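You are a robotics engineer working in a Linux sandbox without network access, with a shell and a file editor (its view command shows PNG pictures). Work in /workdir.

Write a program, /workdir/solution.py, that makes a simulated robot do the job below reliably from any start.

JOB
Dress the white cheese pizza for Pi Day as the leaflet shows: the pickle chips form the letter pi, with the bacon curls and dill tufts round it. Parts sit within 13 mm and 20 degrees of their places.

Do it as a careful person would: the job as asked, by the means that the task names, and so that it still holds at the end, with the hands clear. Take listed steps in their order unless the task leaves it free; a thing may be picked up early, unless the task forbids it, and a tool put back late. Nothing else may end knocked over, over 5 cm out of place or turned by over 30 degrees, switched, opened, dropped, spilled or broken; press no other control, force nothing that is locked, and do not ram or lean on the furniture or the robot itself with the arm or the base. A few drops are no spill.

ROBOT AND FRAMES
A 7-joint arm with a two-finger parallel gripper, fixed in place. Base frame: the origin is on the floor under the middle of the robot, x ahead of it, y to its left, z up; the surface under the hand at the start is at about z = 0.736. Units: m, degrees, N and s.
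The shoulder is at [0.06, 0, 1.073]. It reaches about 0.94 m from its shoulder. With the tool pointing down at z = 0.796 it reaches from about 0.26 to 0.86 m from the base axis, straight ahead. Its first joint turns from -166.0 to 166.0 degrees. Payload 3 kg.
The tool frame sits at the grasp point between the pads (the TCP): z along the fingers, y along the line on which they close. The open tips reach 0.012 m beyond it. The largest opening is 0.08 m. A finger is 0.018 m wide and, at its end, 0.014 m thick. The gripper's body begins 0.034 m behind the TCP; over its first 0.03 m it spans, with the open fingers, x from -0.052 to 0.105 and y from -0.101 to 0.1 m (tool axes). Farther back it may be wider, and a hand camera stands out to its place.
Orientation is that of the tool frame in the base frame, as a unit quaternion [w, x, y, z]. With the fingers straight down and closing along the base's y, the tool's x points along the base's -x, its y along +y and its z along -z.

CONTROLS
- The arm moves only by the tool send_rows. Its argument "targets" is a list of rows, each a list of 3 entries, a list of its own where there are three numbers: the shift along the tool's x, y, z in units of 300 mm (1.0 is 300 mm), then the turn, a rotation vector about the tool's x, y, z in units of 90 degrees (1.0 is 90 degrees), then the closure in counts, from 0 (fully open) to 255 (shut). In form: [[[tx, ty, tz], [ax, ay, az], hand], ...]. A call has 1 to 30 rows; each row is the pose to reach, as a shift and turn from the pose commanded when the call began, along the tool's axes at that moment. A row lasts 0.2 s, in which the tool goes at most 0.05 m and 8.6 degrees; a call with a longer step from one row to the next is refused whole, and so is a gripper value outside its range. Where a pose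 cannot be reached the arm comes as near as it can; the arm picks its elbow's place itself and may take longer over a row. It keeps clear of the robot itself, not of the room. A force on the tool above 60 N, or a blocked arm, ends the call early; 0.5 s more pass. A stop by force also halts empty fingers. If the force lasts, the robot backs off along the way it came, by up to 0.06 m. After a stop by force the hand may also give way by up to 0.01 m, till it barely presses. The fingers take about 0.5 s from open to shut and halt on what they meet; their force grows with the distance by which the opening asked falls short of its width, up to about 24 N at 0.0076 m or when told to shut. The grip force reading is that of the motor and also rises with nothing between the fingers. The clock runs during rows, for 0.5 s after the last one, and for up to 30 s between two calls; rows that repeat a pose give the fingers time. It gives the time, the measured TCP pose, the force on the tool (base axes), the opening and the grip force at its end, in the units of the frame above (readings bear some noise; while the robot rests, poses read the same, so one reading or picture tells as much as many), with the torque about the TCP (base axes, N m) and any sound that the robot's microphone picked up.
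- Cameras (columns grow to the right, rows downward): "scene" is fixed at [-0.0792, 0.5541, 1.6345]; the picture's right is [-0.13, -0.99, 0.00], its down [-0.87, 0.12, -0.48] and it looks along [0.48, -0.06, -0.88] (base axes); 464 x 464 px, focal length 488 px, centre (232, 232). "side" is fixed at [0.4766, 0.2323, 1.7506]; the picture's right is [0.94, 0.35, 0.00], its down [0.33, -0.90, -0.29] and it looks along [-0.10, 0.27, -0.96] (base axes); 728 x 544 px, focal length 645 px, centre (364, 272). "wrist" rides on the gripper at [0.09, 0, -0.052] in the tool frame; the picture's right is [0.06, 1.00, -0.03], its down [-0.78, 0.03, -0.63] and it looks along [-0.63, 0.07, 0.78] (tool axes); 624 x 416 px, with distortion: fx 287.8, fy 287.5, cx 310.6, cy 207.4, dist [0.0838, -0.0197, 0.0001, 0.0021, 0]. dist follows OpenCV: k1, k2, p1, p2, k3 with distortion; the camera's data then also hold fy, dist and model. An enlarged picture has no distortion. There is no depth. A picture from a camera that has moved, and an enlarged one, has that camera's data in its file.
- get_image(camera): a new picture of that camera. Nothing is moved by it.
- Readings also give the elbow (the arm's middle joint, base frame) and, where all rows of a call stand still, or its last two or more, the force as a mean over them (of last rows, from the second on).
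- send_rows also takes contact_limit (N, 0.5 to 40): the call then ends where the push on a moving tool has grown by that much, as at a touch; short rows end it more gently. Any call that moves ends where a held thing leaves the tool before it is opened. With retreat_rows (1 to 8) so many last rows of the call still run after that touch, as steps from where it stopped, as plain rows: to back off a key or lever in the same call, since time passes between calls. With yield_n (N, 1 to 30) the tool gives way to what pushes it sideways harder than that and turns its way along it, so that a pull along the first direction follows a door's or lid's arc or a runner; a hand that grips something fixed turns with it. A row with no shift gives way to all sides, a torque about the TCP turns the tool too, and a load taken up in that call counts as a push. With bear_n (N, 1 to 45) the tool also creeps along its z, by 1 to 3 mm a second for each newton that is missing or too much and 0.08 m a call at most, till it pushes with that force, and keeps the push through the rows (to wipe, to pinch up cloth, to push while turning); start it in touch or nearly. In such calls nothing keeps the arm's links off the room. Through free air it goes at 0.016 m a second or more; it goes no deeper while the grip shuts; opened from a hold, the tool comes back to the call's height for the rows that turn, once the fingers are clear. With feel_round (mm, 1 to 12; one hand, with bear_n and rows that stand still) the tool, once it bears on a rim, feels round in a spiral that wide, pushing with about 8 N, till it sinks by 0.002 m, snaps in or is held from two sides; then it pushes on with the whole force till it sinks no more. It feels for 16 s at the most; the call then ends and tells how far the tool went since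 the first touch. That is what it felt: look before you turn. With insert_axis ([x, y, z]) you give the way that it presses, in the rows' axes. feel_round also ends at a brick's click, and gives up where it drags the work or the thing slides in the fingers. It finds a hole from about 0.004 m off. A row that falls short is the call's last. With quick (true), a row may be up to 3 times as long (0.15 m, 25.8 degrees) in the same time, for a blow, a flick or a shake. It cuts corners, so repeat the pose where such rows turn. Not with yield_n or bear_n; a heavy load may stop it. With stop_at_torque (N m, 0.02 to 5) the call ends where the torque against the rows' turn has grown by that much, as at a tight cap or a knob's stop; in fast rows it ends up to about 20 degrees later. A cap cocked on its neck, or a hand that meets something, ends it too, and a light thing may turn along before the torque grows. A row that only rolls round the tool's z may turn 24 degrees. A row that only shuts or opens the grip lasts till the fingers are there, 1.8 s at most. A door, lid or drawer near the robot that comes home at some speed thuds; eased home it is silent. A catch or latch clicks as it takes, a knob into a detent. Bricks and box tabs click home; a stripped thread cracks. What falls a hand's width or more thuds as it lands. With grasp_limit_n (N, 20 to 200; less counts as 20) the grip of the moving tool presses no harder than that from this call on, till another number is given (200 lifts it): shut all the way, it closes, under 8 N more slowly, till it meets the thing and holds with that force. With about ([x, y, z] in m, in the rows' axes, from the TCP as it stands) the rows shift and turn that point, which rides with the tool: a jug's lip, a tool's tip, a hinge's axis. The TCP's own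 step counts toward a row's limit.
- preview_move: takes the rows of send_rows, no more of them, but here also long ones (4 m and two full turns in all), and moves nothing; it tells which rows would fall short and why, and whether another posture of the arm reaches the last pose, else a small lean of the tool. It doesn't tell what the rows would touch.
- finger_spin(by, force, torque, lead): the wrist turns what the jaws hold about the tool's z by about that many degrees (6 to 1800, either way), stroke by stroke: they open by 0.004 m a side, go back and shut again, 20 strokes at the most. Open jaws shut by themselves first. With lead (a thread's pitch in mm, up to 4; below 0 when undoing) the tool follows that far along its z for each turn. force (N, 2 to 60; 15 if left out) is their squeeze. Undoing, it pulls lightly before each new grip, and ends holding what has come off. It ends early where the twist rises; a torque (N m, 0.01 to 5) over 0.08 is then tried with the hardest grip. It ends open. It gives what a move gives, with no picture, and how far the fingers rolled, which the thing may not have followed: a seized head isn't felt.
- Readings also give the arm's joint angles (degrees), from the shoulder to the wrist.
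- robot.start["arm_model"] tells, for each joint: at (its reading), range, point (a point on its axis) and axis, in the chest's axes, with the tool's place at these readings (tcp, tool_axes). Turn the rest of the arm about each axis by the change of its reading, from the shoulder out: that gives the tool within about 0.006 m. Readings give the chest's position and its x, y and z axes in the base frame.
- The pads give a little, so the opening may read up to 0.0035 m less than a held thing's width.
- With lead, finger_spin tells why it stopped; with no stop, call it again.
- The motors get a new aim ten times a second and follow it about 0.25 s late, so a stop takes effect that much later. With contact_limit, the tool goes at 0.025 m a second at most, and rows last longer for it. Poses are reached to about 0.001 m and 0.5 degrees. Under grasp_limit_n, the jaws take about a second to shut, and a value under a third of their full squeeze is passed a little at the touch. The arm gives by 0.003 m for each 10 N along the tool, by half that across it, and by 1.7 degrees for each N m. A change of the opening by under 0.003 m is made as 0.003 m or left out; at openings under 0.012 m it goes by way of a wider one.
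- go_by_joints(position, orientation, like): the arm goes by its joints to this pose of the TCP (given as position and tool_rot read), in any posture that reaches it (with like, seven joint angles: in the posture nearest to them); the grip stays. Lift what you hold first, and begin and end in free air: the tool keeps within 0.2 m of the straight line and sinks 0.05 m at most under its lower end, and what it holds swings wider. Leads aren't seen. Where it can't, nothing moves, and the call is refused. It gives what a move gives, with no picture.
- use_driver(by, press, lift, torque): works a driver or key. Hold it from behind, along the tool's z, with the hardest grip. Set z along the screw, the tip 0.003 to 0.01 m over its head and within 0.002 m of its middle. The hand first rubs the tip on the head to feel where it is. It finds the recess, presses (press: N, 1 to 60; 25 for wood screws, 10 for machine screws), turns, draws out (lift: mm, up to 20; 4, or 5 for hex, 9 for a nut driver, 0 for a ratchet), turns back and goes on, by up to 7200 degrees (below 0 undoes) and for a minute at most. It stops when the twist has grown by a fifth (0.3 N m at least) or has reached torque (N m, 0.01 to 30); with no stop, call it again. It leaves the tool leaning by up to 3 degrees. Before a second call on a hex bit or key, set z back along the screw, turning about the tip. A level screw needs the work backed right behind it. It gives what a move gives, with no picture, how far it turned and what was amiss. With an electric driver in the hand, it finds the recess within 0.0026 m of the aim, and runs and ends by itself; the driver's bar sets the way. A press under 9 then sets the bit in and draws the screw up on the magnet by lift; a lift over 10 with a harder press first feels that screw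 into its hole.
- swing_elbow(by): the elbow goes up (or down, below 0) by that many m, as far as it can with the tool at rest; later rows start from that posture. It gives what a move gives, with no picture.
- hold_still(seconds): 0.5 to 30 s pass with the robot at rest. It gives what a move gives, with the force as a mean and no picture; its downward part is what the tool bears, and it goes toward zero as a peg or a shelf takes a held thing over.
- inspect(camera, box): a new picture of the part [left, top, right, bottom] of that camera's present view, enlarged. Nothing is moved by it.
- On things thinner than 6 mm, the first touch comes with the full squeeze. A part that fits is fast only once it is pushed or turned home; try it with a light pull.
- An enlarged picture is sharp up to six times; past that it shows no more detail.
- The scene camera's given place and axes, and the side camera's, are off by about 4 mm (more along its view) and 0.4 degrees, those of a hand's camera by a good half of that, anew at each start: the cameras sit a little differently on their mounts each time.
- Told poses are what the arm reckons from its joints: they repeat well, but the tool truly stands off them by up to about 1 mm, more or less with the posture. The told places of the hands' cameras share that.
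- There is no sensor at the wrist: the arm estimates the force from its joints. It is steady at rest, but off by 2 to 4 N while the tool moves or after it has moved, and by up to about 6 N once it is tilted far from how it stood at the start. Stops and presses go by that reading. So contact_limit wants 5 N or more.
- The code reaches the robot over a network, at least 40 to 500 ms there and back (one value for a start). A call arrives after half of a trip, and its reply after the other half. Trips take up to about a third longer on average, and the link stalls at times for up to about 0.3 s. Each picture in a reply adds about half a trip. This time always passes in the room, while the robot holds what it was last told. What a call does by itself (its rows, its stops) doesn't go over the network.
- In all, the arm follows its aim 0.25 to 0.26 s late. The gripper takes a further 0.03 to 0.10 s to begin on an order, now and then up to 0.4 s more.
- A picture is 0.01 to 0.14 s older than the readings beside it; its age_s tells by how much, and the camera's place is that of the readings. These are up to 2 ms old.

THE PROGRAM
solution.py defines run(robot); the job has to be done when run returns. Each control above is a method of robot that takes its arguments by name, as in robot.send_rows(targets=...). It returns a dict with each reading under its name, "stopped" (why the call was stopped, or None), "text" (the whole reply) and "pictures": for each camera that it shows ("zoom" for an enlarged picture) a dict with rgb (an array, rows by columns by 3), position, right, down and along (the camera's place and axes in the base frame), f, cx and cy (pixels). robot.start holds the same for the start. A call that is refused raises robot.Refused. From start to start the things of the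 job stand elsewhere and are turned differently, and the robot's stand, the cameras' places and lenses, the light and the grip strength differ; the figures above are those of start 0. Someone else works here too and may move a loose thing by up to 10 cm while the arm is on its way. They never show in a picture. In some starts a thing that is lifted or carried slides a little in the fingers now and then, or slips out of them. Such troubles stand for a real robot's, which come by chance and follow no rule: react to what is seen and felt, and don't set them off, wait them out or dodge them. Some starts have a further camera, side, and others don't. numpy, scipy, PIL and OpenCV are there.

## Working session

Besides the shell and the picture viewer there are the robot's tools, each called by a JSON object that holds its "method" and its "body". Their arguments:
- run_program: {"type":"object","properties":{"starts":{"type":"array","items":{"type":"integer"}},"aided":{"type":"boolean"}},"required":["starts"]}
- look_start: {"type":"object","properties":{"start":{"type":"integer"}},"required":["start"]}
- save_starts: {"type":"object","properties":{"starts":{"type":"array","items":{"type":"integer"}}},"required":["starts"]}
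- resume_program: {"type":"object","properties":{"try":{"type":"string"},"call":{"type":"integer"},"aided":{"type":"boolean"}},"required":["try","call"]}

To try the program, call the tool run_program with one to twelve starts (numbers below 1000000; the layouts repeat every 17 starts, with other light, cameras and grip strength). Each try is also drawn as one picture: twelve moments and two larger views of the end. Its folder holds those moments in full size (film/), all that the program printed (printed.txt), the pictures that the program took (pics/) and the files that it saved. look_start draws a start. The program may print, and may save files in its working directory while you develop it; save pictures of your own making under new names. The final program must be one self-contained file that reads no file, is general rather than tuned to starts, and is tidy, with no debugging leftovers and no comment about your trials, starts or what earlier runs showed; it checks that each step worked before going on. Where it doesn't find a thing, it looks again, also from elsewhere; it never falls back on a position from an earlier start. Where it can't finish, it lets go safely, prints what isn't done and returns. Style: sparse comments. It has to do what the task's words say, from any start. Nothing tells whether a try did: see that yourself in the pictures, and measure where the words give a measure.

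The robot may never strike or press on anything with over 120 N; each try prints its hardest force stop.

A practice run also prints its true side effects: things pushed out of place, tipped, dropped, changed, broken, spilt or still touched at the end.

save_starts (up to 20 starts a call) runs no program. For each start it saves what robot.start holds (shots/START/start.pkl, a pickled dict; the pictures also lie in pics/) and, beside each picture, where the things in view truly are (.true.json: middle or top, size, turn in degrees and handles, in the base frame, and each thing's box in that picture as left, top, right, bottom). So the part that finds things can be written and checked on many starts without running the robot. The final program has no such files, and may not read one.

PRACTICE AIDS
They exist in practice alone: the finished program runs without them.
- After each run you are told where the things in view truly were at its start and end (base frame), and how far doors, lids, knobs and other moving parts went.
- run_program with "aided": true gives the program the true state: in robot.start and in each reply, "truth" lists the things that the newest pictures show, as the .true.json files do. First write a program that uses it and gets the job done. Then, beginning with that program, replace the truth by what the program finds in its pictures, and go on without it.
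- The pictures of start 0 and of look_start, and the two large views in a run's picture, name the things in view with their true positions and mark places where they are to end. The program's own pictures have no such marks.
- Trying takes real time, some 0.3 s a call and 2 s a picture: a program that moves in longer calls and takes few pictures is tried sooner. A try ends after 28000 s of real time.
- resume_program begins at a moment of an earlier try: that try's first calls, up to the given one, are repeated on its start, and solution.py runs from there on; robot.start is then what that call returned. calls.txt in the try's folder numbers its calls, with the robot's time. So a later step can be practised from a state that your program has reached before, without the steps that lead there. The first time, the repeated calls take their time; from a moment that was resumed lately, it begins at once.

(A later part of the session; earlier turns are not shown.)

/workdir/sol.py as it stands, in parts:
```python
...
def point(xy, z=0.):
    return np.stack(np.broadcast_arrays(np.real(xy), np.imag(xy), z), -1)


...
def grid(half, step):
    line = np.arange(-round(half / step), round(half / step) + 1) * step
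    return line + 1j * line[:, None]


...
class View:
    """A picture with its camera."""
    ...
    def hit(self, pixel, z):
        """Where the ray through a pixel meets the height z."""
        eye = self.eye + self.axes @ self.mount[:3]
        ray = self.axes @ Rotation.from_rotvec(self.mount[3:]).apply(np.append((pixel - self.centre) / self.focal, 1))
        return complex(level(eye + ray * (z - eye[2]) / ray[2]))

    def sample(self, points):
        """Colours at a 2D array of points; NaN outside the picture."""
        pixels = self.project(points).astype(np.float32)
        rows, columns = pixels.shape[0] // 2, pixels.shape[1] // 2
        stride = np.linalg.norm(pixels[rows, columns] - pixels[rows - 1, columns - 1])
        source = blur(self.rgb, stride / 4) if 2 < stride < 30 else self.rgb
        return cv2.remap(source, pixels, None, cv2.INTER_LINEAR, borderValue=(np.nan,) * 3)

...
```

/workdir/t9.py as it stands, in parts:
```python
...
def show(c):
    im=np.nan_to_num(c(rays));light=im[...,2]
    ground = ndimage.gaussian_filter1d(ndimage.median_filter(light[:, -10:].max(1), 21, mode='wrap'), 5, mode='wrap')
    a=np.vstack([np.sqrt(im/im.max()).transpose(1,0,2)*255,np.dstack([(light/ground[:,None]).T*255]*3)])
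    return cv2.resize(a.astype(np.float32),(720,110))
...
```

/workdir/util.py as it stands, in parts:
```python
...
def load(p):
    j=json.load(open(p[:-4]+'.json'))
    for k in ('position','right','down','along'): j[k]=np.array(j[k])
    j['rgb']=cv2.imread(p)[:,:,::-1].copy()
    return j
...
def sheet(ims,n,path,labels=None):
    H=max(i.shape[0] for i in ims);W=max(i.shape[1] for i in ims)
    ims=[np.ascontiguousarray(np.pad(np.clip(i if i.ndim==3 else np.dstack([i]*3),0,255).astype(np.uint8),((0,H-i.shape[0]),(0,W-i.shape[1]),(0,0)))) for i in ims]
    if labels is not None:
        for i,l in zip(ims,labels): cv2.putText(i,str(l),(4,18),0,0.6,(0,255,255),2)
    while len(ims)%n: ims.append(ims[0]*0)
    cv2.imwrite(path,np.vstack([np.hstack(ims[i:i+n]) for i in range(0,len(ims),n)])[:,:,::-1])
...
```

```bash
cd /workdir && cat > pv.py <<'E'
# pv.py RUN i,j,k [W] [cols]: sheet of pics
import sys,glob,cv2,numpy as np,os
from util import sheet
d=sorted(glob.glob(f'runs/*{sys.argv[1]}'))[-1]
fs=sorted(glob.glob(d+'/pics/*_zoom.png'))
if len(sys.argv)==2: print([os.path.basename(f)[:3] for f in fs]); sys.exit()
num={int(os.path.basename(f).split('_')[0]):f for f in fs}
if '-' in sys.argv[2]:
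    a,b=map(int,sys.argv[2].split('-')); idx=[i for i in num if a<=i<=b]
else: idx=[int(a) for a in sys.argv[2].split(',')]
W=int(sys.argv[3]) if len(sys.argv)>3 else 300
ims=[]
for i in idx:
    im=cv2.imread(num[i])[...,::-1].astype(np.float32); im=(255*np.clip(im/np.percentile(im,99),0,1)**.7).astype(np.uint8); s=W/max(im.shape[:2]); ims.append(cv2.resize(im,None,fx=s,fy=s,interpolation=cv2.INTER_AREA))
sheet(ims,min(len(ims),int(sys.argv[4]) if len(sys.argv)>4 else 5),'/workdir/v/show.png',[str(i) for i in idx])
E
awk '$2>440 && $2<700' runs/071_start101/calls.txt | tr '\n' ';' | sed 's/ s send_rows/r/g; s/ s inspect/I/g'; echo; python pv.py 071_start101 | cut -c1-3000; cat runs/071_start101/pics/893_zoom.json
```

```text
284 440.3r;285 442.2r;286 443.5r;287 445.4r;288 445.6I;289 448.8r;290 449.0I;291 449.4I;292 453.8r;293 454.0I;294 454.3I;295 454.6I;296 460.5r;297 460.7I;298 463.1r;299 463.2I;300 465.6r;301 465.8I;302 469.3r;303 469.5I;304 471.6r;305 471.9I;306 473.8r;307 473.9I;308 477.2r;309 477.4I;310 482.1r;311 482.2I;312 484.0r;313 485.9r;314 487.2r;315 489.3r;316 489.5I;317 495.6r;318 495.9I;319 497.5r;320 499.1r;321 500.4r;322 502.2r;323 502.4I;324 504.2r;325 504.3I;326 507.4r;327 507.6I;328 510.1r;329 510.3I;330 512.1r;331 514.0r;332 515.7r;333 517.8r;334 517.9I;335 519.5r;336 522.8r;337 522.9I;338 524.5r;339 526.4r;340 527.9r;341 529.6r;342 529.8I;343 533.4r;344 533.6I;345 536.4r;346 536.6I;347 537.0I;348 541.1r;349 541.3I;350 541.6I;351 541.9I;352 547.0r;353 547.2I;354 547.5I;355 547.8I;356 553.6r;357 553.8I;358 554.0I;359 554.3I;360 559.4r;361 559.6I;362 559.8I;363 560.1I;364 564.6r;365 564.8I;366 567.1r;367 567.3I;368 569.7r;369 569.9I;370 573.5r;371 573.7I;372 575.9r;373 576.1I;374 578.0r;375 578.2I;376 579.7r;377 579.9I;378 583.3r;379 583.5I;380 588.8r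;381 589.0I;382 590.8r;383 592.5r;384 593.8r;385 595.9r;386 596.1I;387 598.3r;388 600.0r;389 601.7r;390 603.0r;391 605.1r;392 605.3I;393 607.9r;394 608.1I;395 612.7r;396 612.9I;397 614.7r;398 616.6r;399 617.9r;400 620.0r;401 620.1I;402 623.2r;403 623.4I;404 625.0r;405 626.9r;406 628.1r;407 630.0r;408 630.2I;409 632.2r;410 632.4I;411 635.7r;412 635.9I;413 636.3I;414 640.4r;415 640.6I;416 640.8I;417 641.1I;418 646.0r;419 646.2I;420 646.5I;421 646.7I;422 652.1r;423 652.2I;424 652.6I;425 652.9I;426 657.9r;427 658.2I;428 658.5I;429 658.7I;430 663.2r;431 663.4I;432 665.8r;433 666.0I;434 668.4r;435 668.6I;436 672.2r;437 672.4I;438 674.3r;439 674.5I;440 676.5r;441 676.7I;442 678.2r;443 678.4I;444 680.3r;445 680.5I;446 683.8r;447 684.1I;448 684.5I;449 688.6r;450 688.8I;451 689.1I;452 689.4I;453 694.5r;454 694.6I;455 694.9I;456 695.2I;
['003', '006', '007', '009', '010', '013', '014', '015', '018', '020', '023', '026', '028', '041', '043', '045', '047', '049', '050', '051', '054', '060', '062', '068', '072', '078', '080', '086', '089', '095', '097', '103', '106', '111', '114', '119', '122', '127', '130', '135', '138', '143', '146', '151', '154', '159', '162', '167', '169', '175', '177', '183', '185', '191', '193', '198', '200', '206', '208', '214', '216', '221', '223', '229', '231', '237', '239', '244', '246', '252', '254', '259', '261', '262', '265', '266', '267', '269', '273', '275', '277', '280', '285', '287', '292', '295', '297', '302', '304', '309', '312', '314', '316', '321', '323', '329', '331', '332', '334', '335', '336', '338', '340', '342', '345', '347', '349', '351', '353', '358', '361', '366', '368', '370', '372', '377', '381', '386', '388', '390', '391', '393', '394', '395', '397', '398', '399', '402', '403', '404', '406', '407', '408', '410', '412', '414', '416', '418',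 '420', '422', '425', '427', '432', '438', '440', '442', '448', '450', '455', '457', '459', '460', '462', '463', '464', '466', '467', '468', '471', '472', '473', '475', '476', '477', '479', '481', '483', '485', '487', '489', '491', '493', '495', '496', '499', '500', '501', '503', '504', '505', '507', '508', '509', '511', '512', '513', '515', '517', '519', '521', '523', '526', '528', '530', '532', '533', '535', '536', '537', '539', '540', '541', '543', '544', '545', '549', '550', '551', '553', '556', '558', '560', '562', '564', '566', '568', '570', '571', '573', '574', '575', '577', '578', '579', '581', '582', '583', '586', '587', '588', '590', '592', '594', '596', '598', '600', '602', '604', '606', '607', '609', '610', '611', '613', '614', '615', '618', '619', '620', '622', '623', '624', '626', '628', '630', '632', '634', '636', '638', '640', '642', '643', '645', '646', '647', '649', '650', '651', '654', '655', '656', '658', '659', '660', '662', '664', '666', '668', '670', '672', '674', '676', '678', '679', '681', '682', '683', '685', '686', '687', '690', '691', '692', '694', '695', '696', '698', '700', '702', '704', '706', '708', '710', '712', '714', '715', '717', '718', '719', '721', '722', '723', '725', '726', '727', '732', '733', '734', '736', '738', '740', '742', '744', '746', '748', '750', '752', '753', '755', '756', '757', '759', '760', '761', '763', '764', '765', '767', '768', '769', '772', '774', '776', '778', '780', '782', '784', '786', '788', '789', '791', '792', '793', '795', '796', '797', '799', '800', '801', '803', '804', '805', '807', '809', '811', '814', '816', '818', '820', '822', '824', '825', '827', '828', '829', '831', '832', '833', '835', '836', '837', '839', '840', '841', '843', '845', '847', '849', '851', '853', '855', '857', '860', '861', '863', '864',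 '865', '867', '868', '869', '871', '872', '873', '875', '876', '877', '879', '881', '883', '885', '887', '889', '891', '893']
{"position": [0.553, 0.5848, 0.9355], "right": [-0.6119, -0.7893, 0.0517], "down": [-0.7392, 0.5938, 0.3178], "along": [-0.2816, 0.1562, -0.9468], "f": 926.8, "cx": 357.3, "cy": 533.2, "age_s": 0.044}
```

```bash
cd /workdir && python pv.py 071_start101 353,358,361,366,368,370,372,377,381,386,388,390,391,393,412,414,416,418,420,422 250 5
```

```text
(no output)
```

View /workdir/v/show.png

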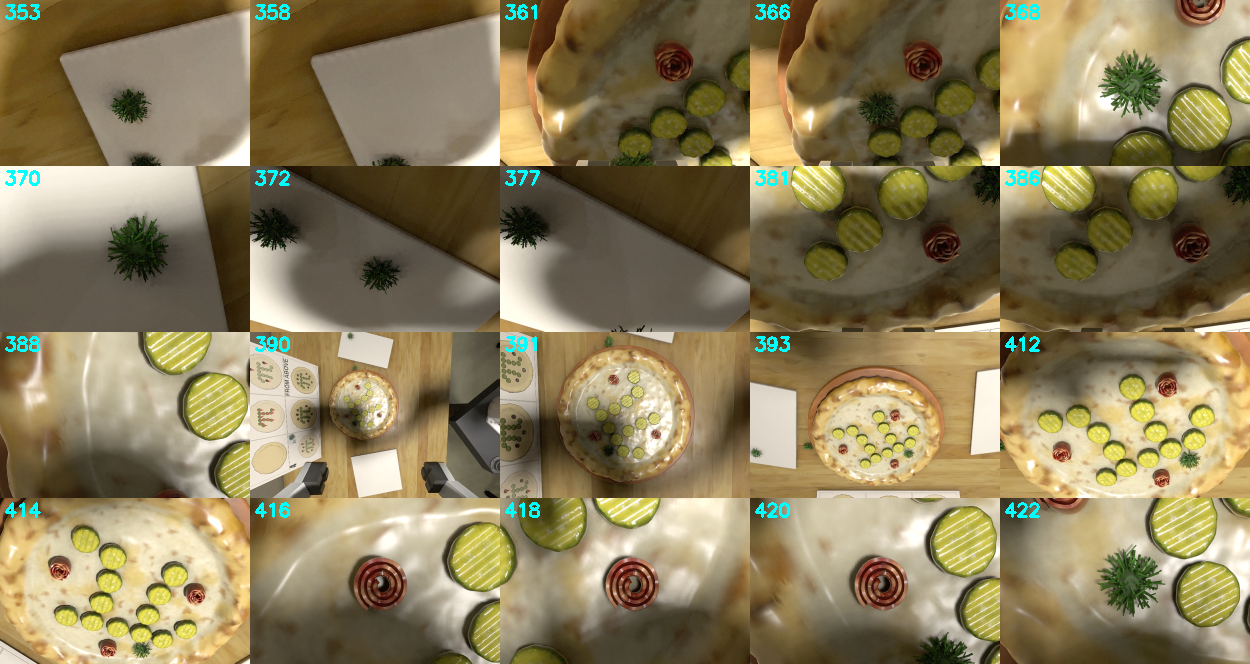

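```bash
cd /workdir && cat > pl.py <<'E'
import glob,json,cv2,numpy as np,os
from sol import *
def pic(run,i):
    d=sorted(glob.glob(f'/workdir/runs/*{run}'))[-1]
    j=json.load(open(f'{d}/pics/{i:03d}_zoom.json')); j['rgb']=cv2.imread(f'{d}/pics/{i:03d}_zoom.png')[...,::-1]
    return View(j)
def norm(im):
    im=np.nan_to_num(im); return 255*np.clip(im/np.percentile(im,97),0,1)**.65
E
cat > t70.py <<'E'
from pl import *
from util import sheet
v=pic('071_start101',393); print(v.rgb.shape)
s=v.rgb.shape[1]/250
xy=v.hit(np.array([807-750,446-332])*s,.738); print(xy)
ims=[];idx=[390,391,393,394,395,397,398,399,402,403,404,406,407,408]
for i in idx:
    v=pic('071_start101',i); ims.append(norm(v.sample(point(xy+grid(.05,.0004).conj(),.738))+1e-3))
sheet(ims,5,'v/show.png',idx)
E
python t70.py
```

```text
(414, 624, 3)
(0.659897924452622+0.43077279107183697j)/workdir/pl.py:8: RuntimeWarning: invalid value encountered in divide
  im=np.nan_to_num(im); return 255*np.clip(im/np.percentile(im,97),0,1)**.65
/workdir/pl.py:8: RuntimeWarning: divide by zero encountered in divide
  im=np.nan_to_num(im); return 255*np.clip(im/np.percentile(im,97),0,1)**.65
/workdir/util.py:27: RuntimeWarning: invalid value encountered in cast
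  ims=[np.ascontiguousarray(np.pad(np.clip(i if i.ndim==3 else np.dstack([i]*3),0,255).astype(np.uint8),((0,H-i.shape[0]),(0,W-i.shape[1]),(0,0)))) for i in ims]
```

View /workdir/v/show.png

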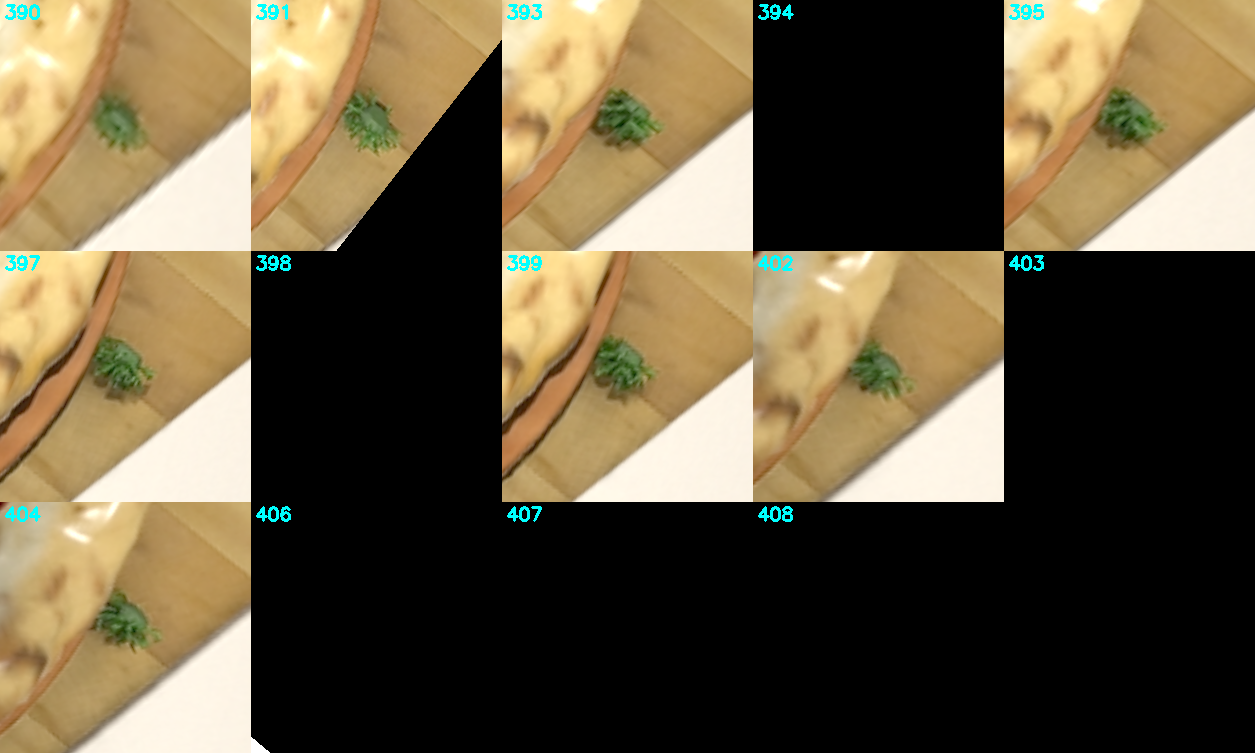

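```bash
cd /workdir && cat t53.py; python t53.py 2>&1 | tail -50; cat src/z_debug.py; cat xf.py
```

```text
import glob,re,sys
n={}
for f in sorted(sum((glob.glob(f'runs/{a}*/trace.txt') for a in sys.argv[1:]),[])):
    r=f.split('/')[1]; cur=None;k=0;g=''
    for l in open(f):
        if l.startswith('> carry'): cur=l; k+=1; kind=l.split()[2][1:]; n[kind]=n.get(kind,0)+1; st='lift'; g=''
        if l.startswith('  pick '): st='carry'
        if l.startswith('  pizza_stayed'): st='lower'
        if 'set_hand' in l and not g: g=' '.join(l.split()[2:4])
        if 'left the tool' in l and 'set_hand' not in l:
            print(r,k,kind,st,re.search(r'row \d+',l)[0],g,' '.join(cur.split()[5:6]+cur.split()[-5:]),open(f'runs/{r}/printed.txt').read()[-22:].strip())
print(n)
{}


# ---- development wrapper ----
import pickle, sys, time, traceback
_run = run
_LOG = []
_F = open('trace.txt', 'w')
def _fmt(v):
    if isinstance(v, Part): return f"<{v.kind.split()[1]} {v.xy.real:.4f},{v.xy.imag:.4f} z{v.z:.4f} t{None if v.turn is None else round(float(v.turn))}>"
    if isinstance(v, Way): return f'{_fmt(v.goal)} c{v.cost:.1f} y{v.pick_yaw:.0f}>{v.place_yaw:.0f} tilt{v.tilt} drop{v.drop*1e3:.0f}'
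    if isinstance(v, Pizza): return f"<pizza {v.xy.real:.4f},{v.xy.imag:.4f} z{v.z:.4f} R{v.radius:.4f} t{v.turn}>"
    if isinstance(v, View): return f"V{getattr(v, 'n', '')}"
    if isinstance(v, (tuple, list)): return '(' + ' '.join(map(_fmt, v[:5])) + ')'
    if isinstance(v, (float, complex, np.number, np.ndarray)): return np.array2string(np.round(v, 4), suppress_small=True)
    if isinstance(v, (Job, Arm)): return ''
    return str(v)[:40]
def _say(*a): print(*a, file=_F, flush=True)
def _trace(owner, name, enter=False):
    f = getattr(owner, name)
    def g(*a, **k):
        s = ' '.join(map(_fmt, a))
        if enter: _say(f"> {name} {s} @{a[0].arm.reply['clock']:.0f}s")
        r = f(*a, **k)
        _say(f'  {name} {"" if enter else s} -> {_fmt(r)}' + (f' {_fmt(a[0].pizza)}' if name.startswith('measure') else '') + (f' parts {[sum(p.kind == q for p in a[0].parts) for q in KINDS]} unknown {sum(p.turn is None for p in a[0].parts)} boards {len(a[0].boards)} mount {_fmt(a[0].arm.mount)}' if name == 'survey' else ''))
        return r
    setattr(owner, name, g)
for _n in ('carry', 'examine', 'review', 'put_back', 'let_go', 'settle'): _trace(Job, _n, True)
for _n in ('find_pizza', 'measure_pizza', 'measure_cheese', 'survey', 'pick', 'lower', 'pizza_stayed', 'in_hand', 'is_free', 'spot_is_free'):
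    if hasattr(Job, _n): _trace(Job, _n)
_trace(Arm, 'touch')
_look = Arm.look
def _look2(self, points=None):
    v = _look(self, points); v.n = len(_LOG)
    fr = sys._getframe(1)
    while fr.f_code.co_name.startswith('look'): fr = fr.f_back
    loc = {k: dict(vars(x)) for k, x in fr.f_locals.items() if isinstance(x, Part)}
    _LOG.append(dict(where=fr.f_code.co_name, rgb=v.rgb.astype(np.uint8), eye=v.eye, axes=v.axes, focal=v.focal, centre=v.centre, pose=self.pose, hand=self.hand, loc=loc, truth=self.robot.truth, held=bool(_JOB[0].held), width=self.reply['width'], force=self.reply['grip_force']))
    return v
Arm.look = _look2
_locate = locate
def locate(view, part, reach):
    r = _locate(view, part, reach); w = sys._getframe(1).f_code.co_name
    if w not in ('sight', 'fit_mount', 'turn_of', '<genexpr>'): _say(f'    locate[{w}] V{view.n} fit {r[1]:.2f} off {(r[0].xy - part.xy) * 1e3:.1f}')
    return r
_te = Plan.turn_evidence
def _te2(self, kind, colours):
    r = _te(self, kind, colours)
    if kind == TUFT: _say(f'    fringe {r[0].max():.2f}@{r[0].argmax()}/{r[1].max():.2f}')
    return r
Plan.turn_evidence = _te2
_ne = needle_evidence
def needle_evidence(a, b):
    r = _ne(a, b); _say(f'    n{r.max():.2f}@{r.argmax()}'); return r
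_JOB = []
_init = Job.__init__
def _init2(self, robot):
    _JOB.append(self); _init(self, robot)
Job.__init__ = _init2
class _Robot:
    def __init__(self, robot):
        self.r = robot; self.start = robot.start; self.Refused = robot.Refused; self.truth = None; self.n = 0
    def __getattr__(self, name):
        def call(**k):
            self.n += 1
            try: r = getattr(self.r, name)(**k)
            except self.Refused as e:
                _say('    REFUSED', name, e); raise
            if 'truth' in r and r.get('pictures'): self.truth = r['truth']
            if name in ('send_rows', 'go_by_joints'):
                who = sys._getframe(2).f_code.co_name
                odd = [l for l in r['text'].split('\n') if l.split(':')[0] not in ('clock', 'position', 'tool_rot', 'contact_force', 'mean force', 'torque', 'width', 'grip_force', 'joint angles', 'elbow', 'chest position', 'chest axes', "joints allow a turn about the tool's z of")]
                if r['stopped'] or odd or who == 'set_hand' or name != 'send_rows' or np.linalg.norm(r['contact_force']) > 8:
                    _say(f"    #{self.n} {who} w{r['width']*1e3:.1f}/{80*(1-_JOB[0].arm.hand/255):.1f} f{r['grip_force']} F{np.round(r['contact_force'])} q{np.round(r['joint angles']).astype(int)}", 'ODD' * bool(odd), str(odd)[:150] * bool(odd))
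            return r
        return call
def run(robot):
    t0 = time.time()
    try: _run(_Robot(robot))
    finally:
        j = _JOB[0]
        end = dict(mount=j.arm.mount, board_z=j.board_z, pizza=vars(j.pizza), parts=[vars(p) for p in j.parts], places=[vars(j.place(d)) for d in j.steps], boards=[vars(b) for b in j.boards])
        if 'truth' in robot.start: end['truth'] = robot.get_image(camera='scene')['truth']; end['truth0'] = robot.start['truth']
        pickle.dump((_LOG, end), open('log.pkl', 'wb'))
        _say(f'real {time.time() - t0:.0f}s cpu {time.process_time():.0f}s')
# xf.py body.py : experiment from a fresh start
import sys,os
os.system('python build.py; python build.py debug')
s=open('solution.py').read()+'''
def _run(robot):
    j = Job(robot); j.prepare()
    try: body(j, robot)
    except Exception: _say(traceback.format_exc()); print('EXC')
    j.let_go()
'''+open(sys.argv[1]).read()
open('solution.py','w').write(s)
```

```bash
cd /workdir && cat > fin.py <<'E'
# fin.py RUNPREFIX: last overview and last pictures of each try
import sys,glob,cv2,numpy as np,os
from util import sheet
ims=[];lab=[]
for d in sorted(glob.glob(f'runs/{sys.argv[1]}*')):
    fs=sorted(glob.glob(d+'/pics/*_zoom.png'),key=lambda f:int(os.path.basename(f).split('_')[0]))
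    for f in fs[-3:]:
        im=cv2.imread(f)[...,::-1].astype(np.float32); im=(255*np.clip(im/np.percentile(im,99),0,1)**.7).astype(np.uint8); s=210/max(im.shape[:2]); ims.append(cv2.resize(im,None,fx=s,fy=s,interpolation=cv2.INTER_AREA)); lab.append(d[-3:])
sheet(ims,6,'v/show.png',lab)
E
python fin.py 071
```

```text
(no output)
```

View /workdir/v/show.png

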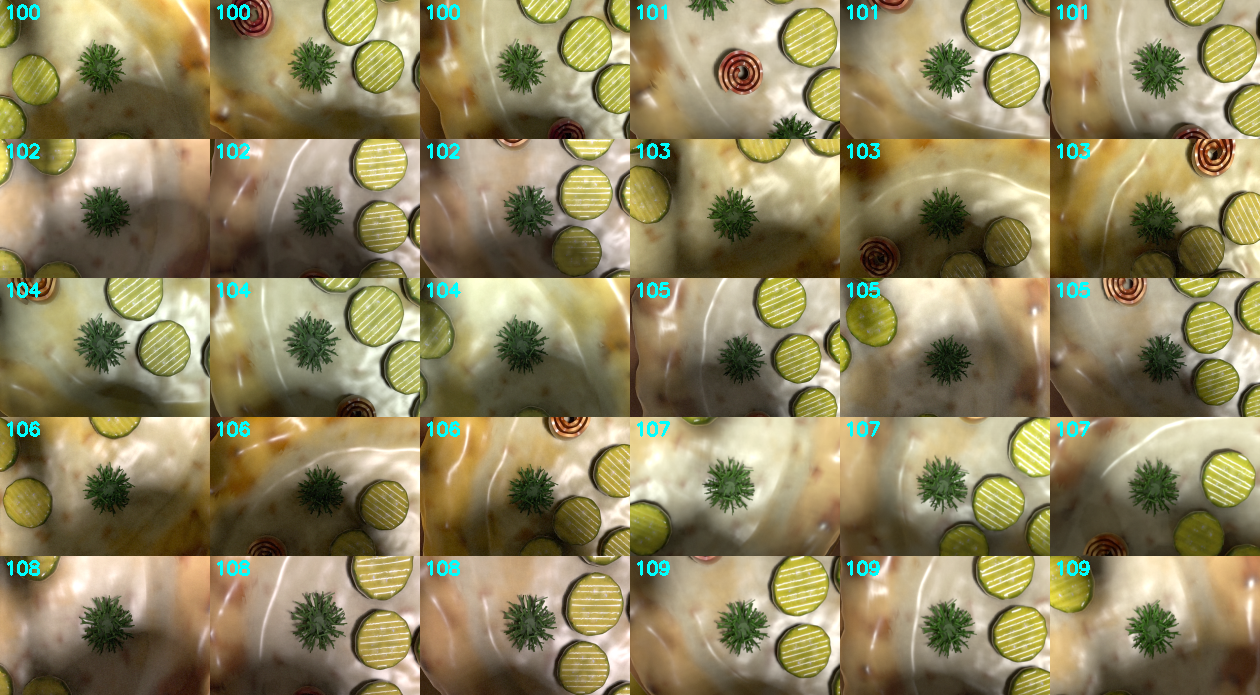

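```bash
cd /workdir && python t53.py 05 060 061 062 063 064 2>&1 | tail -60
```

```text
063_start73 14 chip carry row 5 w25.6/25.4 f2.3 t19> c6.7 y197>201 tilt-13 drop0 @336s The pizza is dressed.
063_start86 18 tuft lift row 7 w20.6/19.1 f9.9 t102> c5.0 y-35>127 tilt0 drop5 @515s The pizza is dressed.
064_start94 4 chip carry row 6 w23.0/22.9 f1.0 t95> c2.0 y94>70 tilt0 drop0 @127s done: 1 x dill tuft.
064_start94 23 tuft carry row 4 w20.2/17.9 f9.2 t352> c3.4 y215>114 tilt0 drop0 @606s done: 1 x dill tuft.
064_start94 24 tuft lift row 3 w18.4/17.9 f3.2 tNone> c12.1 y154>151 tilt0 drop0 @746s done: 1 x dill tuft.
064_start94 25 tuft lift row 2 w18.0/17.3 f5.0 tNone> c9.3 y-26>-29 tilt0 drop0 @962s done: 1 x dill tuft.
{'chip': 338, 'curl': 91, 'tuft': 81}
```

```bash
cd /workdir && ls -lt x*.py | head -20; ls runs | tail -32 | tr '\n' ' '; for f in x10.py x11.py x12.py; do echo "== $f"; cat $f; done
```

```text
-rw-r--r-- 1 agent agent 2343 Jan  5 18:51 x13.py
-rw-r--r-- 1 agent agent 3409 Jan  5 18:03 x12.py
-rw-r--r-- 1 agent agent 3486 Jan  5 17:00 x11.py
-rw-r--r-- 1 agent agent  362 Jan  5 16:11 xf.py
-rw-r--r-- 1 agent agent 2798 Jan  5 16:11 x10.py
-rw-r--r-- 1 agent agent 2651 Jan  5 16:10 x9.py
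-rw-r--r-- 1 agent agent 1291 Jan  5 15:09 x8.py
-rw-r--r-- 1 agent agent  908 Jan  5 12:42 x7.py
-rw-r--r-- 1 agent agent  512 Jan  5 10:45 xs.py
-rw-r--r-- 1 agent agent 2752 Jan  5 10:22 x6.py
-rw-r--r-- 1 agent agent 1933 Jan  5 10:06 x5.py
-rw-r--r-- 1 agent agent  613 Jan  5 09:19 x4.py
-rw-r--r-- 1 agent agent 2861 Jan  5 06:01 x3a.py
-rw-r--r-- 1 agent agent 2654 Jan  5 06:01 x3.py
-rw-r--r-- 1 agent agent 1178 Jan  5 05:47 x2.py
-rw-r--r-- 1 agent agent 1325 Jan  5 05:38 x1.py
-rw-r--r-- 1 agent agent  816 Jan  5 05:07 xb.py
-rw-r--r-- 1 agent agent 2932 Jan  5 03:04 x_grip2.py
-rw-r--r-- 1 agent agent 3251 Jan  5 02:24 x_grip.py
-rw-r--r-- 1 agent agent  715 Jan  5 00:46 x_ref.py
064_start94 064_start95 064_start96 064_start97 064_start98 065_start87 065_start90 065_start94 066_start86 066_start90 066_start94 067_start64 067_start86 067_start94 068_start87 068_start90 068_start94 069_start64 069_start86 069_start90 070_start64 070_start86 071_start100 071_start101 071_start102 071_start103 071_start104 071_start105 071_start106 071_start107 071_start108 071_start109 == x10.py
def topview(j, part):
    a = j.arm; a.hand = 0
    yaw = float(np.clip(a.pose[3], bearing(part.xy) + 45, bearing(part.xy) + 175))
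    a.go(a.facing(part.middle, part.middle + .17 * UP, yaw, 14))
    v = a.look_round(part.xy, part.z, .036); _LOG[-1]['note'] = 1
    seen, fit = locate(v, part, .014); part.xy = seen.xy
    top = lambda s, xy=seen.xy: v.sample(point(xy + part.radius * s, part.z + .5 * part.height))
    if not j.plan.first_tuft: return j.plan.turn(TUFT, [top]), 0
    fits = needle_evidence(top, j.plan.first_tuft)
    return (float(fits.argmax()) if fits.max() > .36 and fit > .5 else None), fits.max()
def body(j, robot):
    a = j.arm; rng = np.random.default_rng(int(j.pizza.radius * 1e7)); n = 0
    out = spin(bearing(j.pizza.xy))
    for part, home in zip(sorted((p for p in j.parts if p.kind == TUFT), key=lambda p: abs(p.xy)), j.pizza.xy + out * np.array([-.025 + .04j, -.025 - .04j, .04])):
        TIP_GAP[TUFT] = .0055
        j.examine(part)
        if not j.carry(part, j.best_way(part, [(replace(part, xy=home, z=j.pizza.z, turn=None), 0, 0)])): continue
        while part.turn is not None and n < 90:
            gap, ratio = list(product((5.5, 3.5, 1.5), (1.6, 1.4)))[n % 6]; n += 1
            TIP_GAP[TUFT] = gap / 1e3
            d = rng.uniform(38, 51)
            yaws = [y for y in part.turn + d + 180 * np.arange(-3, 3) if -60 < y - bearing(home) < 190]
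            yaw = float(rng.choice(yaws)); half = int(round((yaw - part.turn - d) / 180)) % 2
            a.hand = closure(2 * part.radius + .008)
            a.go(j.hover_pose(grasp_pose(part, yaw, 0)))
            part.xy = locate(j.look_down(part), part, .012)[0].xy
            at = grasp_pose(part, yaw, 0); ws = []
            s = lambda: ws.extend([f"{a.reply['width']/part.radius:.3f}", a.reply['grip_force']])
            j.lower(at); a.set_hand(ratio * part.radius); s()
            up = backed(at, .004); up[:2] = home.real, home.imag
            a.go(backed(at, .004)); a.go(up); s()
            to = float(np.clip(yaw + rng.uniform(-25, 25), bearing(home) - 60, bearing(home) + 190)); up[3] = to; a.go(up)
            a.send([(up + pose(.008 * spin(137 * k), .002 * (k % 2), 4 * (-1) ** k), a.hand) for k in range(30)]); s()
            at = backed(up, -.0025); a.go(at); a.set_hand(2 * part.radius + .004); j.lift()
            expect = part.turn + to - yaw; part.xy = home
            part.turn, fit = topview(j, part)
            e = (part.xy - home) * spin(-to + 180 * half) * 1e3
            _say('X', len(_LOG) - 1, f'{d:.1f}', half, gap, ratio, *ws, f'{e.real:.1f} {e.imag:.1f}', 999 if part.turn is None else f'{wrap(part.turn - expect):.0f}', f'{fit:.2f}')
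            if part.turn is None:
                TIP_GAP[TUFT] = .0055; j.settle(part); part.turn, fit = topview(j, part)
== x11.py
def topview(j, part):
    a = j.arm; a.hand = 0
    yaw = float(np.clip(a.pose[3], bearing(part.xy) + 45, bearing(part.xy) + 175))
    a.go(a.facing(part.middle, part.middle + .17 * UP, yaw, 14))
    v = a.look_round(part.xy, part.z, .036); _LOG[-1]['note'] = 1
    seen, fit = locate(v, part, .014); part.xy = seen.xy
    top = lambda s, xy=seen.xy: v.sample(point(xy + part.radius * s, part.z + .5 * part.height))
    if not j.plan.first_tuft: return j.plan.turn(TUFT, [top]), 0
    fits = needle_evidence(top, j.plan.first_tuft)
    return (float(fits.argmax()) if fits.max() > .36 and fit > .5 else None), fits.max()
def tr(robot, xy):
    T = robot.r.inspect(camera='wrist', box=[300, 200, 340, 240])['truth']
    return min(T, key=lambda t: abs(complex(*t['centre'][:2]) - xy))
def trial(j, robot, rng, part, home, d, ratio, drop):
    a = j.arm
    yaws = [y for y in part.turn + d + 180 * np.arange(-4, 4) if -60 < y - bearing(home) < 190]
    yaw = float(rng.choice(yaws)); half = int(round((yaw - part.turn - d) / 180)) % 2
    a.hand = closure(2 * part.radius + .008)
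    a.go(j.hover_pose(grasp_pose(part, yaw, 0)))
    part.xy = locate(j.look_down(part), part, .012)[0].xy
    at = grasp_pose(part, yaw, 0); ws = []
    s = lambda: ws.extend([f"{a.reply['width']/part.radius:.3f}", a.reply['grip_force']])
    j.lower(at); a.set_hand(ratio * part.radius); s(); j.lift(); s()
    to = float(np.clip(yaw + rng.uniform(-100, 100), bearing(home) - 60, bearing(home) + 190))
    at = grasp_pose(replace(part, xy=home, z=part.z + drop), to, 0)
    mid = j.hover_pose(at); mid[:2] = j.pizza.xy.real, j.pizza.xy.imag
    a.go(mid, step=.03); a.go(j.hover_pose(at), step=.03); j.lower(at); s()
    tilt = tr(robot, home).get('tilt', 0) if part.kind == CHIP else 0
    a.set_hand(2 * part.radius + .004); j.lift()
    expect = part.turn + to - yaw; part.xy = home
    if part.kind == CHIP: t = tr(robot, home); part.xy, part.turn, fit = complex(*t['centre'][:2]), t['yaw'], tilt
    else: part.turn, fit = topview(j, part)
    e = (part.xy - home) * spin(-to + 180 * half) * 1e3
    _say('X' if part.kind == TUFT else 'Y', len(_LOG) - 1, f'{d:.1f}', half, TIP_GAP[part.kind] * 1e3, ratio, *ws, f'{e.real:.1f} {e.imag:.1f}', 999 if part.turn is None else f'{wrap(part.turn - expect, SYMMETRY[part.kind]):.0f}', f'{fit:.2f}')
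def body(j, robot):
    a = j.arm; rng = np.random.default_rng(int(j.pizza.radius * 1e7)); n = 0
    out = spin(bearing(j.pizza.xy)); homes = j.pizza.xy + out * .055 * spin(np.array([180, 90, -90, 0]))
    part = min((p for p in j.parts if p.kind == CHIP), key=lambda p: abs(p.xy))
    if j.carry(part, j.best_way(part, [(replace(part, xy=homes[3], z=j.pizza.z, turn=None), 0, 0)])):
        for k in range(48):
            trial(j, robot, rng, part, homes[3], 90 * (k // 3 % 2) + rng.uniform(-8, 8), (1.82, 1.74, 1.64)[k % 3], .0015)
    for part, home in zip(sorted((p for p in j.parts if p.kind == TUFT), key=lambda p: abs(p.xy)), homes):
        TIP_GAP[TUFT] = .0055
        j.examine(part)
        if not j.carry(part, j.best_way(part, [(replace(part, xy=home, z=j.pizza.z, turn=None), 0, 0)])): continue
        a.grip_limit = 20
        while part.turn is not None and n < 80:
            TIP_GAP[TUFT] = (.0055, .0035)[n % 2]; n += 1
            trial(j, robot, rng, part, home, rng.uniform(42, 49), 1.4, j.radius(CHIP) * .66 + .002 - TIP_GAP[TUFT])
            if part.turn is None:
                j.settle(part); part.turn, fit = topview(j, part)
== x12.py
def topview(j, part):
    a = j.arm; a.hand = 0
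    yaw = float(np.clip(a.pose[3], bearing(part.xy) + 45, bearing(part.xy) + 175))
    a.go(a.facing(part.middle, part.middle + .17 * UP, yaw, 14))
    v = a.look_round(part.xy, part.z, .036); _LOG[-1]['note'] = 1
    seen, fit = locate(v, part, .014); part.xy = seen.xy
    top = lambda s, xy=seen.xy: v.sample(point(xy + part.radius * s, part.z + .5 * part.height))
    if not j.plan.first_tuft: return j.plan.turn(TUFT, [top]), 0
    fits = needle_evidence(top, j.plan.first_tuft)
    LAST[0] = fits.max()
    return (float(fits.argmax()) if fits.max() > .36 and fit > .5 else None), fits.max()
def tr(robot, xy):
    T = robot.r.inspect(camera='wrist', box=[300, 200, 340, 240])['truth']
    return min(T, key=lambda t: abs(complex(*t['centre'][:2]) - xy))
def trial(j, robot, rng, part, home, d, ratio, drop):
    a = j.arm
    yaws = [y for y in part.turn + d + 180 * np.arange(-4, 4) if -60 < y - bearing(home) < 190]
    yaw = float(rng.choice(yaws)); half = int(round((yaw - part.turn - d) / 180)) % 2
    a.hand = closure(2 * part.radius + .008)
    a.go(j.hover_pose(grasp_pose(part, yaw, 0)))
    part.xy = locate(j.look_down(part), part, .012)[0].xy
    at = grasp_pose(part, yaw, 0); ws = []
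    s = lambda: ws.extend([f"{a.reply['width']/part.radius:.3f}", a.reply['grip_force']])
    j.lower(at); a.grip_limit = 200; a.set_hand(1.6 * part.radius); s()
    if ratio < 1.6 and a.reply['grip_force'] > 2: a.grip_limit = 20 if ratio == 1.34 else 200; a.set_hand(1.6 * part.radius - .0033)
    j.lift(); s()
    to = float(np.clip(yaw + rng.uniform(-100, 100), bearing(home) - 60, bearing(home) + 190))
    at = grasp_pose(replace(part, xy=home, z=part.z + drop), to, 0)
    mid = j.hover_pose(at); mid[:2] = j.pizza.xy.real, j.pizza.xy.imag
    a.go(mid, step=.03); a.go(j.hover_pose(at), step=.03); j.lower(at); s()
    tilt = tr(robot, home).get('tilt', 0) if part.kind == CHIP else 0
    a.set_hand(2 * part.radius + .004); j.lift()
    expect = part.turn + to - yaw; part.xy = home
    if part.kind == CHIP: t = tr(robot, home); part.xy, part.turn, fit = complex(*t['centre'][:2]), t['yaw'], tilt
    else: part.turn, fit = topview(j, part)
    e = (part.xy - home) * spin(-to + 180 * half) * 1e3
    _say('X' if part.kind == TUFT else 'Y', len(_LOG) - 1, f'{d:.1f}', half, TIP_GAP[part.kind] * 1e3, ratio, *ws, f'{e.real:.1f} {e.imag:.1f}', 999 if part.turn is None else f'{wrap(part.turn - expect, SYMMETRY[part.kind]):.0f}', f'{fit:.2f}')
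def body(j, robot):
    a = j.arm; rng = np.random.default_rng(int(j.pizza.radius * 1e7)); n = 0
    out = spin(bearing(j.pizza.xy)); homes = j.pizza.xy + out * .05 * spin(np.array([180, 60, -60]))
    for part, home in zip(sorted((p for p in j.parts if p.kind == TUFT), key=lambda p: abs(p.xy)), homes):
        TIP_GAP[TUFT] = .0055
        j.examine(part)
        if not j.carry(part, j.best_way(part, [(replace(part, xy=home, z=j.pizza.z, turn=None), 0, 0)])): continue
        while part.turn is not None and n < 180:
            TIP_GAP[TUFT], ratio = ((.0055, 1.6), (.0055, 1.34), (.0035, 1.34))[n % 3]; n += 1
            trial(j, robot, rng, part, home, rng.uniform(42, 47), ratio, .0015 if n % 2 else j.radius(CHIP) * .66 + .002 - TIP_GAP[TUFT])
            if LAST[0] < .58:
                j.settle(part); part.turn, fit = topview(j, part); _say('S', len(_LOG) - 1, f'{fit:.2f}')
LAST = [0]
```

```bash
cd /workdir && for f in x8.py x9.py; do echo "== $f"; cat $f; done; ls -d runs/*06[4-9]* runs/*resum* 2>/dev/null | tr '\n' ' '; ls -lt runs | sed -n 11,40p | awk '{print $8,$9}' | tr '\n' ' '; grep -n -B3 -A40 'y215>114' runs/064_start94/trace.txt | cut -c1-220 | head -70
```

```text
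== x8.py
def body(j, robot):
    a = j.arm
    def s(): return f"{a.reply['width']*1e3:.1f}/{a.reply['grip_force']:.0f}"
    a.set_hand(0); a.note(robot.hold_still(seconds=1)); _say('X full', s(), f'r{j.radius(CURL)*1e3:.1f}'); a.set_hand(.08)
    for part, d in zip(sorted((p for p in j.parts if p.kind == CURL), key=lambda p: abs(p.xy)), (5, 87, 140)):
        j.examine(part)
        if part.turn is None: continue
        cost, yaw, tilt = min((j.grasp_cost(part, y, t, j.others(part)) + abs(t), y, t) for y in part.turn + d + 180 * np.arange(-4, 3) for t in TILTS)
        if cost == np.inf: continue
        a.hand = closure(2 * part.radius + .008); a.grip_limit = 20
        a.go(j.hover_pose(grasp_pose(part, yaw, tilt)))
        part.xy = locate(j.look_down(part), part, .012)[0].xy
        j.lower(grasp_pose(part, yaw, tilt))
        out = []; last = None
        for k in range(4):
            a.set_hand(1.68 * part.radius); o = s(); f = a.reply['grip_force']; wd = a.reply['width']; a.note(robot.hold_still(seconds=4))
            out.append(f'{1680*part.radius:.1f}: ' * (not out) + o + ('>' + s()) * (abs(f - a.reply['grip_force']) > 2 or abs(wd - a.reply['width']) > .0005))
            a.set_hand(2 * part.radius + .008 - .001 * k)
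        _say('X', d, tilt, *out)
        j.lift()
== x9.py
def topview(j, part, note):
    a = j.arm; a.hand = 0
    for _ in range(3):
        a.go(a.facing(part.middle, part.middle + .17 * UP, bearing(part.xy) + 90, 14))
        v = a.look_round(part.xy, part.z, .09); sp, ft = likeness(v, part, .07, .0008); ft[abs(j.pizza.within(sp)) > .75] = -1; seen = replace(part, xy=sp.flat[ft.argmax()])
        off = abs(seen.xy - part.xy); part.xy = seen.xy
        if off < .015: break
    v = a.look_round(part.xy, part.z, .036); _LOG[-1]['note'] = note
    seen, fit = locate(v, part, .005); part.xy = seen.xy
    top = lambda s, xy=seen.xy: v.sample(point(xy + part.radius * s, part.z + .5 * part.height))
    return fit, j.plan.turn_evidence(TUFT, top)
def body(j, robot):
    a = j.arm; rng = np.random.default_rng(int(j.pizza.radius * 1e6)); k = 0
    out = spin(bearing(j.pizza.xy)); home = j.pizza.xy - .01 * out
    for part in sorted((p for p in j.parts if p.kind == TUFT), key=lambda p: abs(p.xy)):
        TIP_GAP[TUFT] = .0055
        j.examine(part)
        j.carry(part, j.best_way(part, [(replace(part, xy=home, z=j.pizza.z, turn=None), 0, 0)]))
        TIP_GAP[TUFT] = .001
        fit, ev = topview(j, part, 0)
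        while k < 40:
            k += 1
            limit = int(rng.choice([20, 200])); push = float(rng.choice([0, .012]))
            yaw = bearing(home) + rng.uniform(0, 180)
            down = int(ev[1].max() > ev[0].max()); d = (yaw - ev[down].argmax()) % 360
            a.hand = closure(2 * part.radius + .008); a.grip_limit = limit; at = grasp_pose(part, yaw, 0)
            a.go(j.hover_pose(at)); short = j.lower(at); ws = []
            s = lambda: ws.append(f"{a.reply['width']/part.radius:.2f}/{a.reply['grip_force']:.0f}")
            a.set_hand(0 if limit == 20 else .8 * part.radius); s()
            a.go(backed(at, .006)); a.note(robot.hold_still(seconds=2)); s()
            j.lift(); s()
            if a.reply['width'] > .9 * part.radius:
                part.xy = home
                at = grasp_pose(replace(part, z=part.z + .003), yaw, 0)
                a.go(j.hover_pose(at)); j.lower(at); s()
                a.hand = closure(a.reply['width'] + .012); a.set_hand(a.reply['width'] + .012)
                if push: a.go(at + pose(push * 1j * spin(yaw), .008, 0), step=.003)
                a.set_hand(2 * part.radius + .014); j.lift()
            old = part.xy
            fit, ev = topview(j, part, 1)
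            _say('X', len(_LOG) - 1, 'ud'[down], f'{d:.0f}', limit, int(push * 1e3), *ws, f'{abs(part.xy-old)*1e3:.0f}mm', 'ud'[int(ev[1].max() > ev[0].max())])
            if fit < .4 or abs(j.pizza.within(part.xy)) > .55: break
        if k >= 40: break
runs/064_start87 runs/064_start88 runs/064_start89 runs/064_start90 runs/064_start91 runs/064_start92 runs/064_start93 runs/064_start94 runs/064_start95 runs/064_start96 runs/064_start97 runs/064_start98 runs/065_start87 runs/065_start90 runs/065_start94 runs/066_start86 runs/066_start90 runs/066_start94 runs/067_start64 runs/067_start86 runs/067_start94 runs/068_start87 runs/068_start90 runs/068_start94 runs/069_start64 runs/069_start86 runs/069_start90 19:33 071_start102 19:21 070_start86 19:19 070_start64 18:51 068_start94 18:51 068_start90 18:51 068_start87 18:51 069_start90 18:51 069_start86 18:51 069_start64 17:45 067_start94 17:45 067_start86 17:45 067_start64 17:45 066_start94 17:45 066_start90 17:45 066_start86 17:45 065_start94 17:45 065_start90 17:45 065_start87 16:04 064_start94 15:58 064_start98 15:57 064_start89 15:56 064_start91 15:56 064_start95 15:55 064_start90 15:55 064_start88 15:55 064_start93 15:55 064_start92 15:55 064_start97 15:54 064_start87 15:54 064_start96 321-    n0.61@352
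322-  examine  -> True
323-  carry  -> True
324:> carry  <tuft 0.7343,0.2069 z0.7467 t352> <tuft 0.5226,0.4603 z0.7645 t251> c3.4 y215>114 tilt0 drop0 @606s
325-    locate[pick] V157 fit 0.77 off -1.8-0.3j
326-  lower  [  0.7325   0.2066   0.7642 215.0613   0.    ] -> 0.0002
327-    #441 set_hand w20.2/17.9 f9.2 F[ 1.  2. -1.] q[  -1   54   22   86  -26   44 -183]  
328-    locate[pick] V158 fit 0.03 off -15.0-23.4j
329-  pick  <tuft 0.7343,0.2069 z0.7467 t352> 215.0613 0 -> True
330-    #444 go w18.4/17.9 f0.1 F[0. 0. 1.] q[   7   43   19   97  -19   43 -151] ODD ['stopped in row 4: the held thing left the tool; the commanded pose is now the measured one']
331-  pizza_stayed  V159 0.5226+0.4603j -> True
332-  lower  [  0.5226   0.4603   0.7835 114.0613   0.    ] -> 0.0004
333-    #449 set_hand w26.3/26.7 f0.0 F[-1.  2.  1.] q[ 37  42   8 102 -10  37 -63]  
334-    locate[carry] V160 fit 0.02 off -8.1+5.1j
335-> examine  <tuft 0.5226,0.4603 z0.7645 tNone> @625s
336-    locate[examine] V161 fit 0.05 off -11.1-3.9j
337-  examine  -> False
338-  carry  -> False
339-> review  @627s
340-  measure_pizza  -> V163 <pizza 0.5922,0.4363 z0.7645 R0.1377 t251.0>
341-  survey  -> None parts [13, 3, 3] unknown 2 boards 2 mount [ 0.002  -0.0011  0.0002 -0.0044  0.0059 -0.0001]
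342-> examine  <curl 0.5522,0.3668 z0.7645 t253> @643s
343-    locate[examine] V170 fit 0.83 off -1.2+0.0j
344-  examine  -> True
345-> examine  <curl 0.6657,0.4103 z0.7645 t252> @646s
346-    locate[examine] V171 fit 0.79 off -0.6-0.9j
347-  examine  -> True
348-> examine  <curl 0.5822,0.5081 z0.7645 t254> @648s
349-    locate[examine] V172 fit 0.79 off 1.2-0.9j
350-  examine  -> True
351-> examine  <tuft 0.6452,0.3739 z0.7645 t252> @650s
352-    locate[examine] V173 fit 0.75 off -0.9+0.0j
353-    n0.77@252
354-  examine  -> True
355-> examine  <tuft 0.6649,0.4482 z0.7645 tNone> @652s
356-    locate[examine] V174 fit 0.71 off 4.2-2.1j
357-    n0.69@250
358-  examine  -> True
359-  review  -> None
360-> examine  <tuft 0.7032,0.2288 z0.7377 tNone> @654s
361-    locate[examine] V175 fit 0.74 off -3.6+2.4j
362-    n0.26@202
363-    locate[examine] V176 fit 0.74 off 0.0+0.0j
364-    n0.28@201
```

```bash
cd /workdir && for r in runs/065*; do echo $r; grep -h '^X' $r/trace.txt | cut -c3- | tr '\n' ';'; echo; done; grep -h 'set_hand' runs/064_start94/trace.txt | tail -6 | cut -c1-60
```

```text
runs/065_start87

runs/065_start90

runs/065_start94

    #432 set_hand w27.0/26.7 f0.1 F[ 0. -1.  2.] q[  -7   52
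    #441 set_hand w20.2/17.9 f9.2 F[ 1.  2. -1.] q[  -1   54
    #449 set_hand w26.3/26.7 f0.0 F[-1.  2.  1.] q[ 37  42  
    #548 set_hand w18.4/17.9 f3.2 F[1. 2. 4.] q[   6   51   
    #714 set_hand w18.0/17.3 f5.0 F[-1.  1.  4.] q[ 46  56 -
    #831 set_hand w16.2/16.6 f1.6 F[-2. -0.  1.] q[  44   52
```

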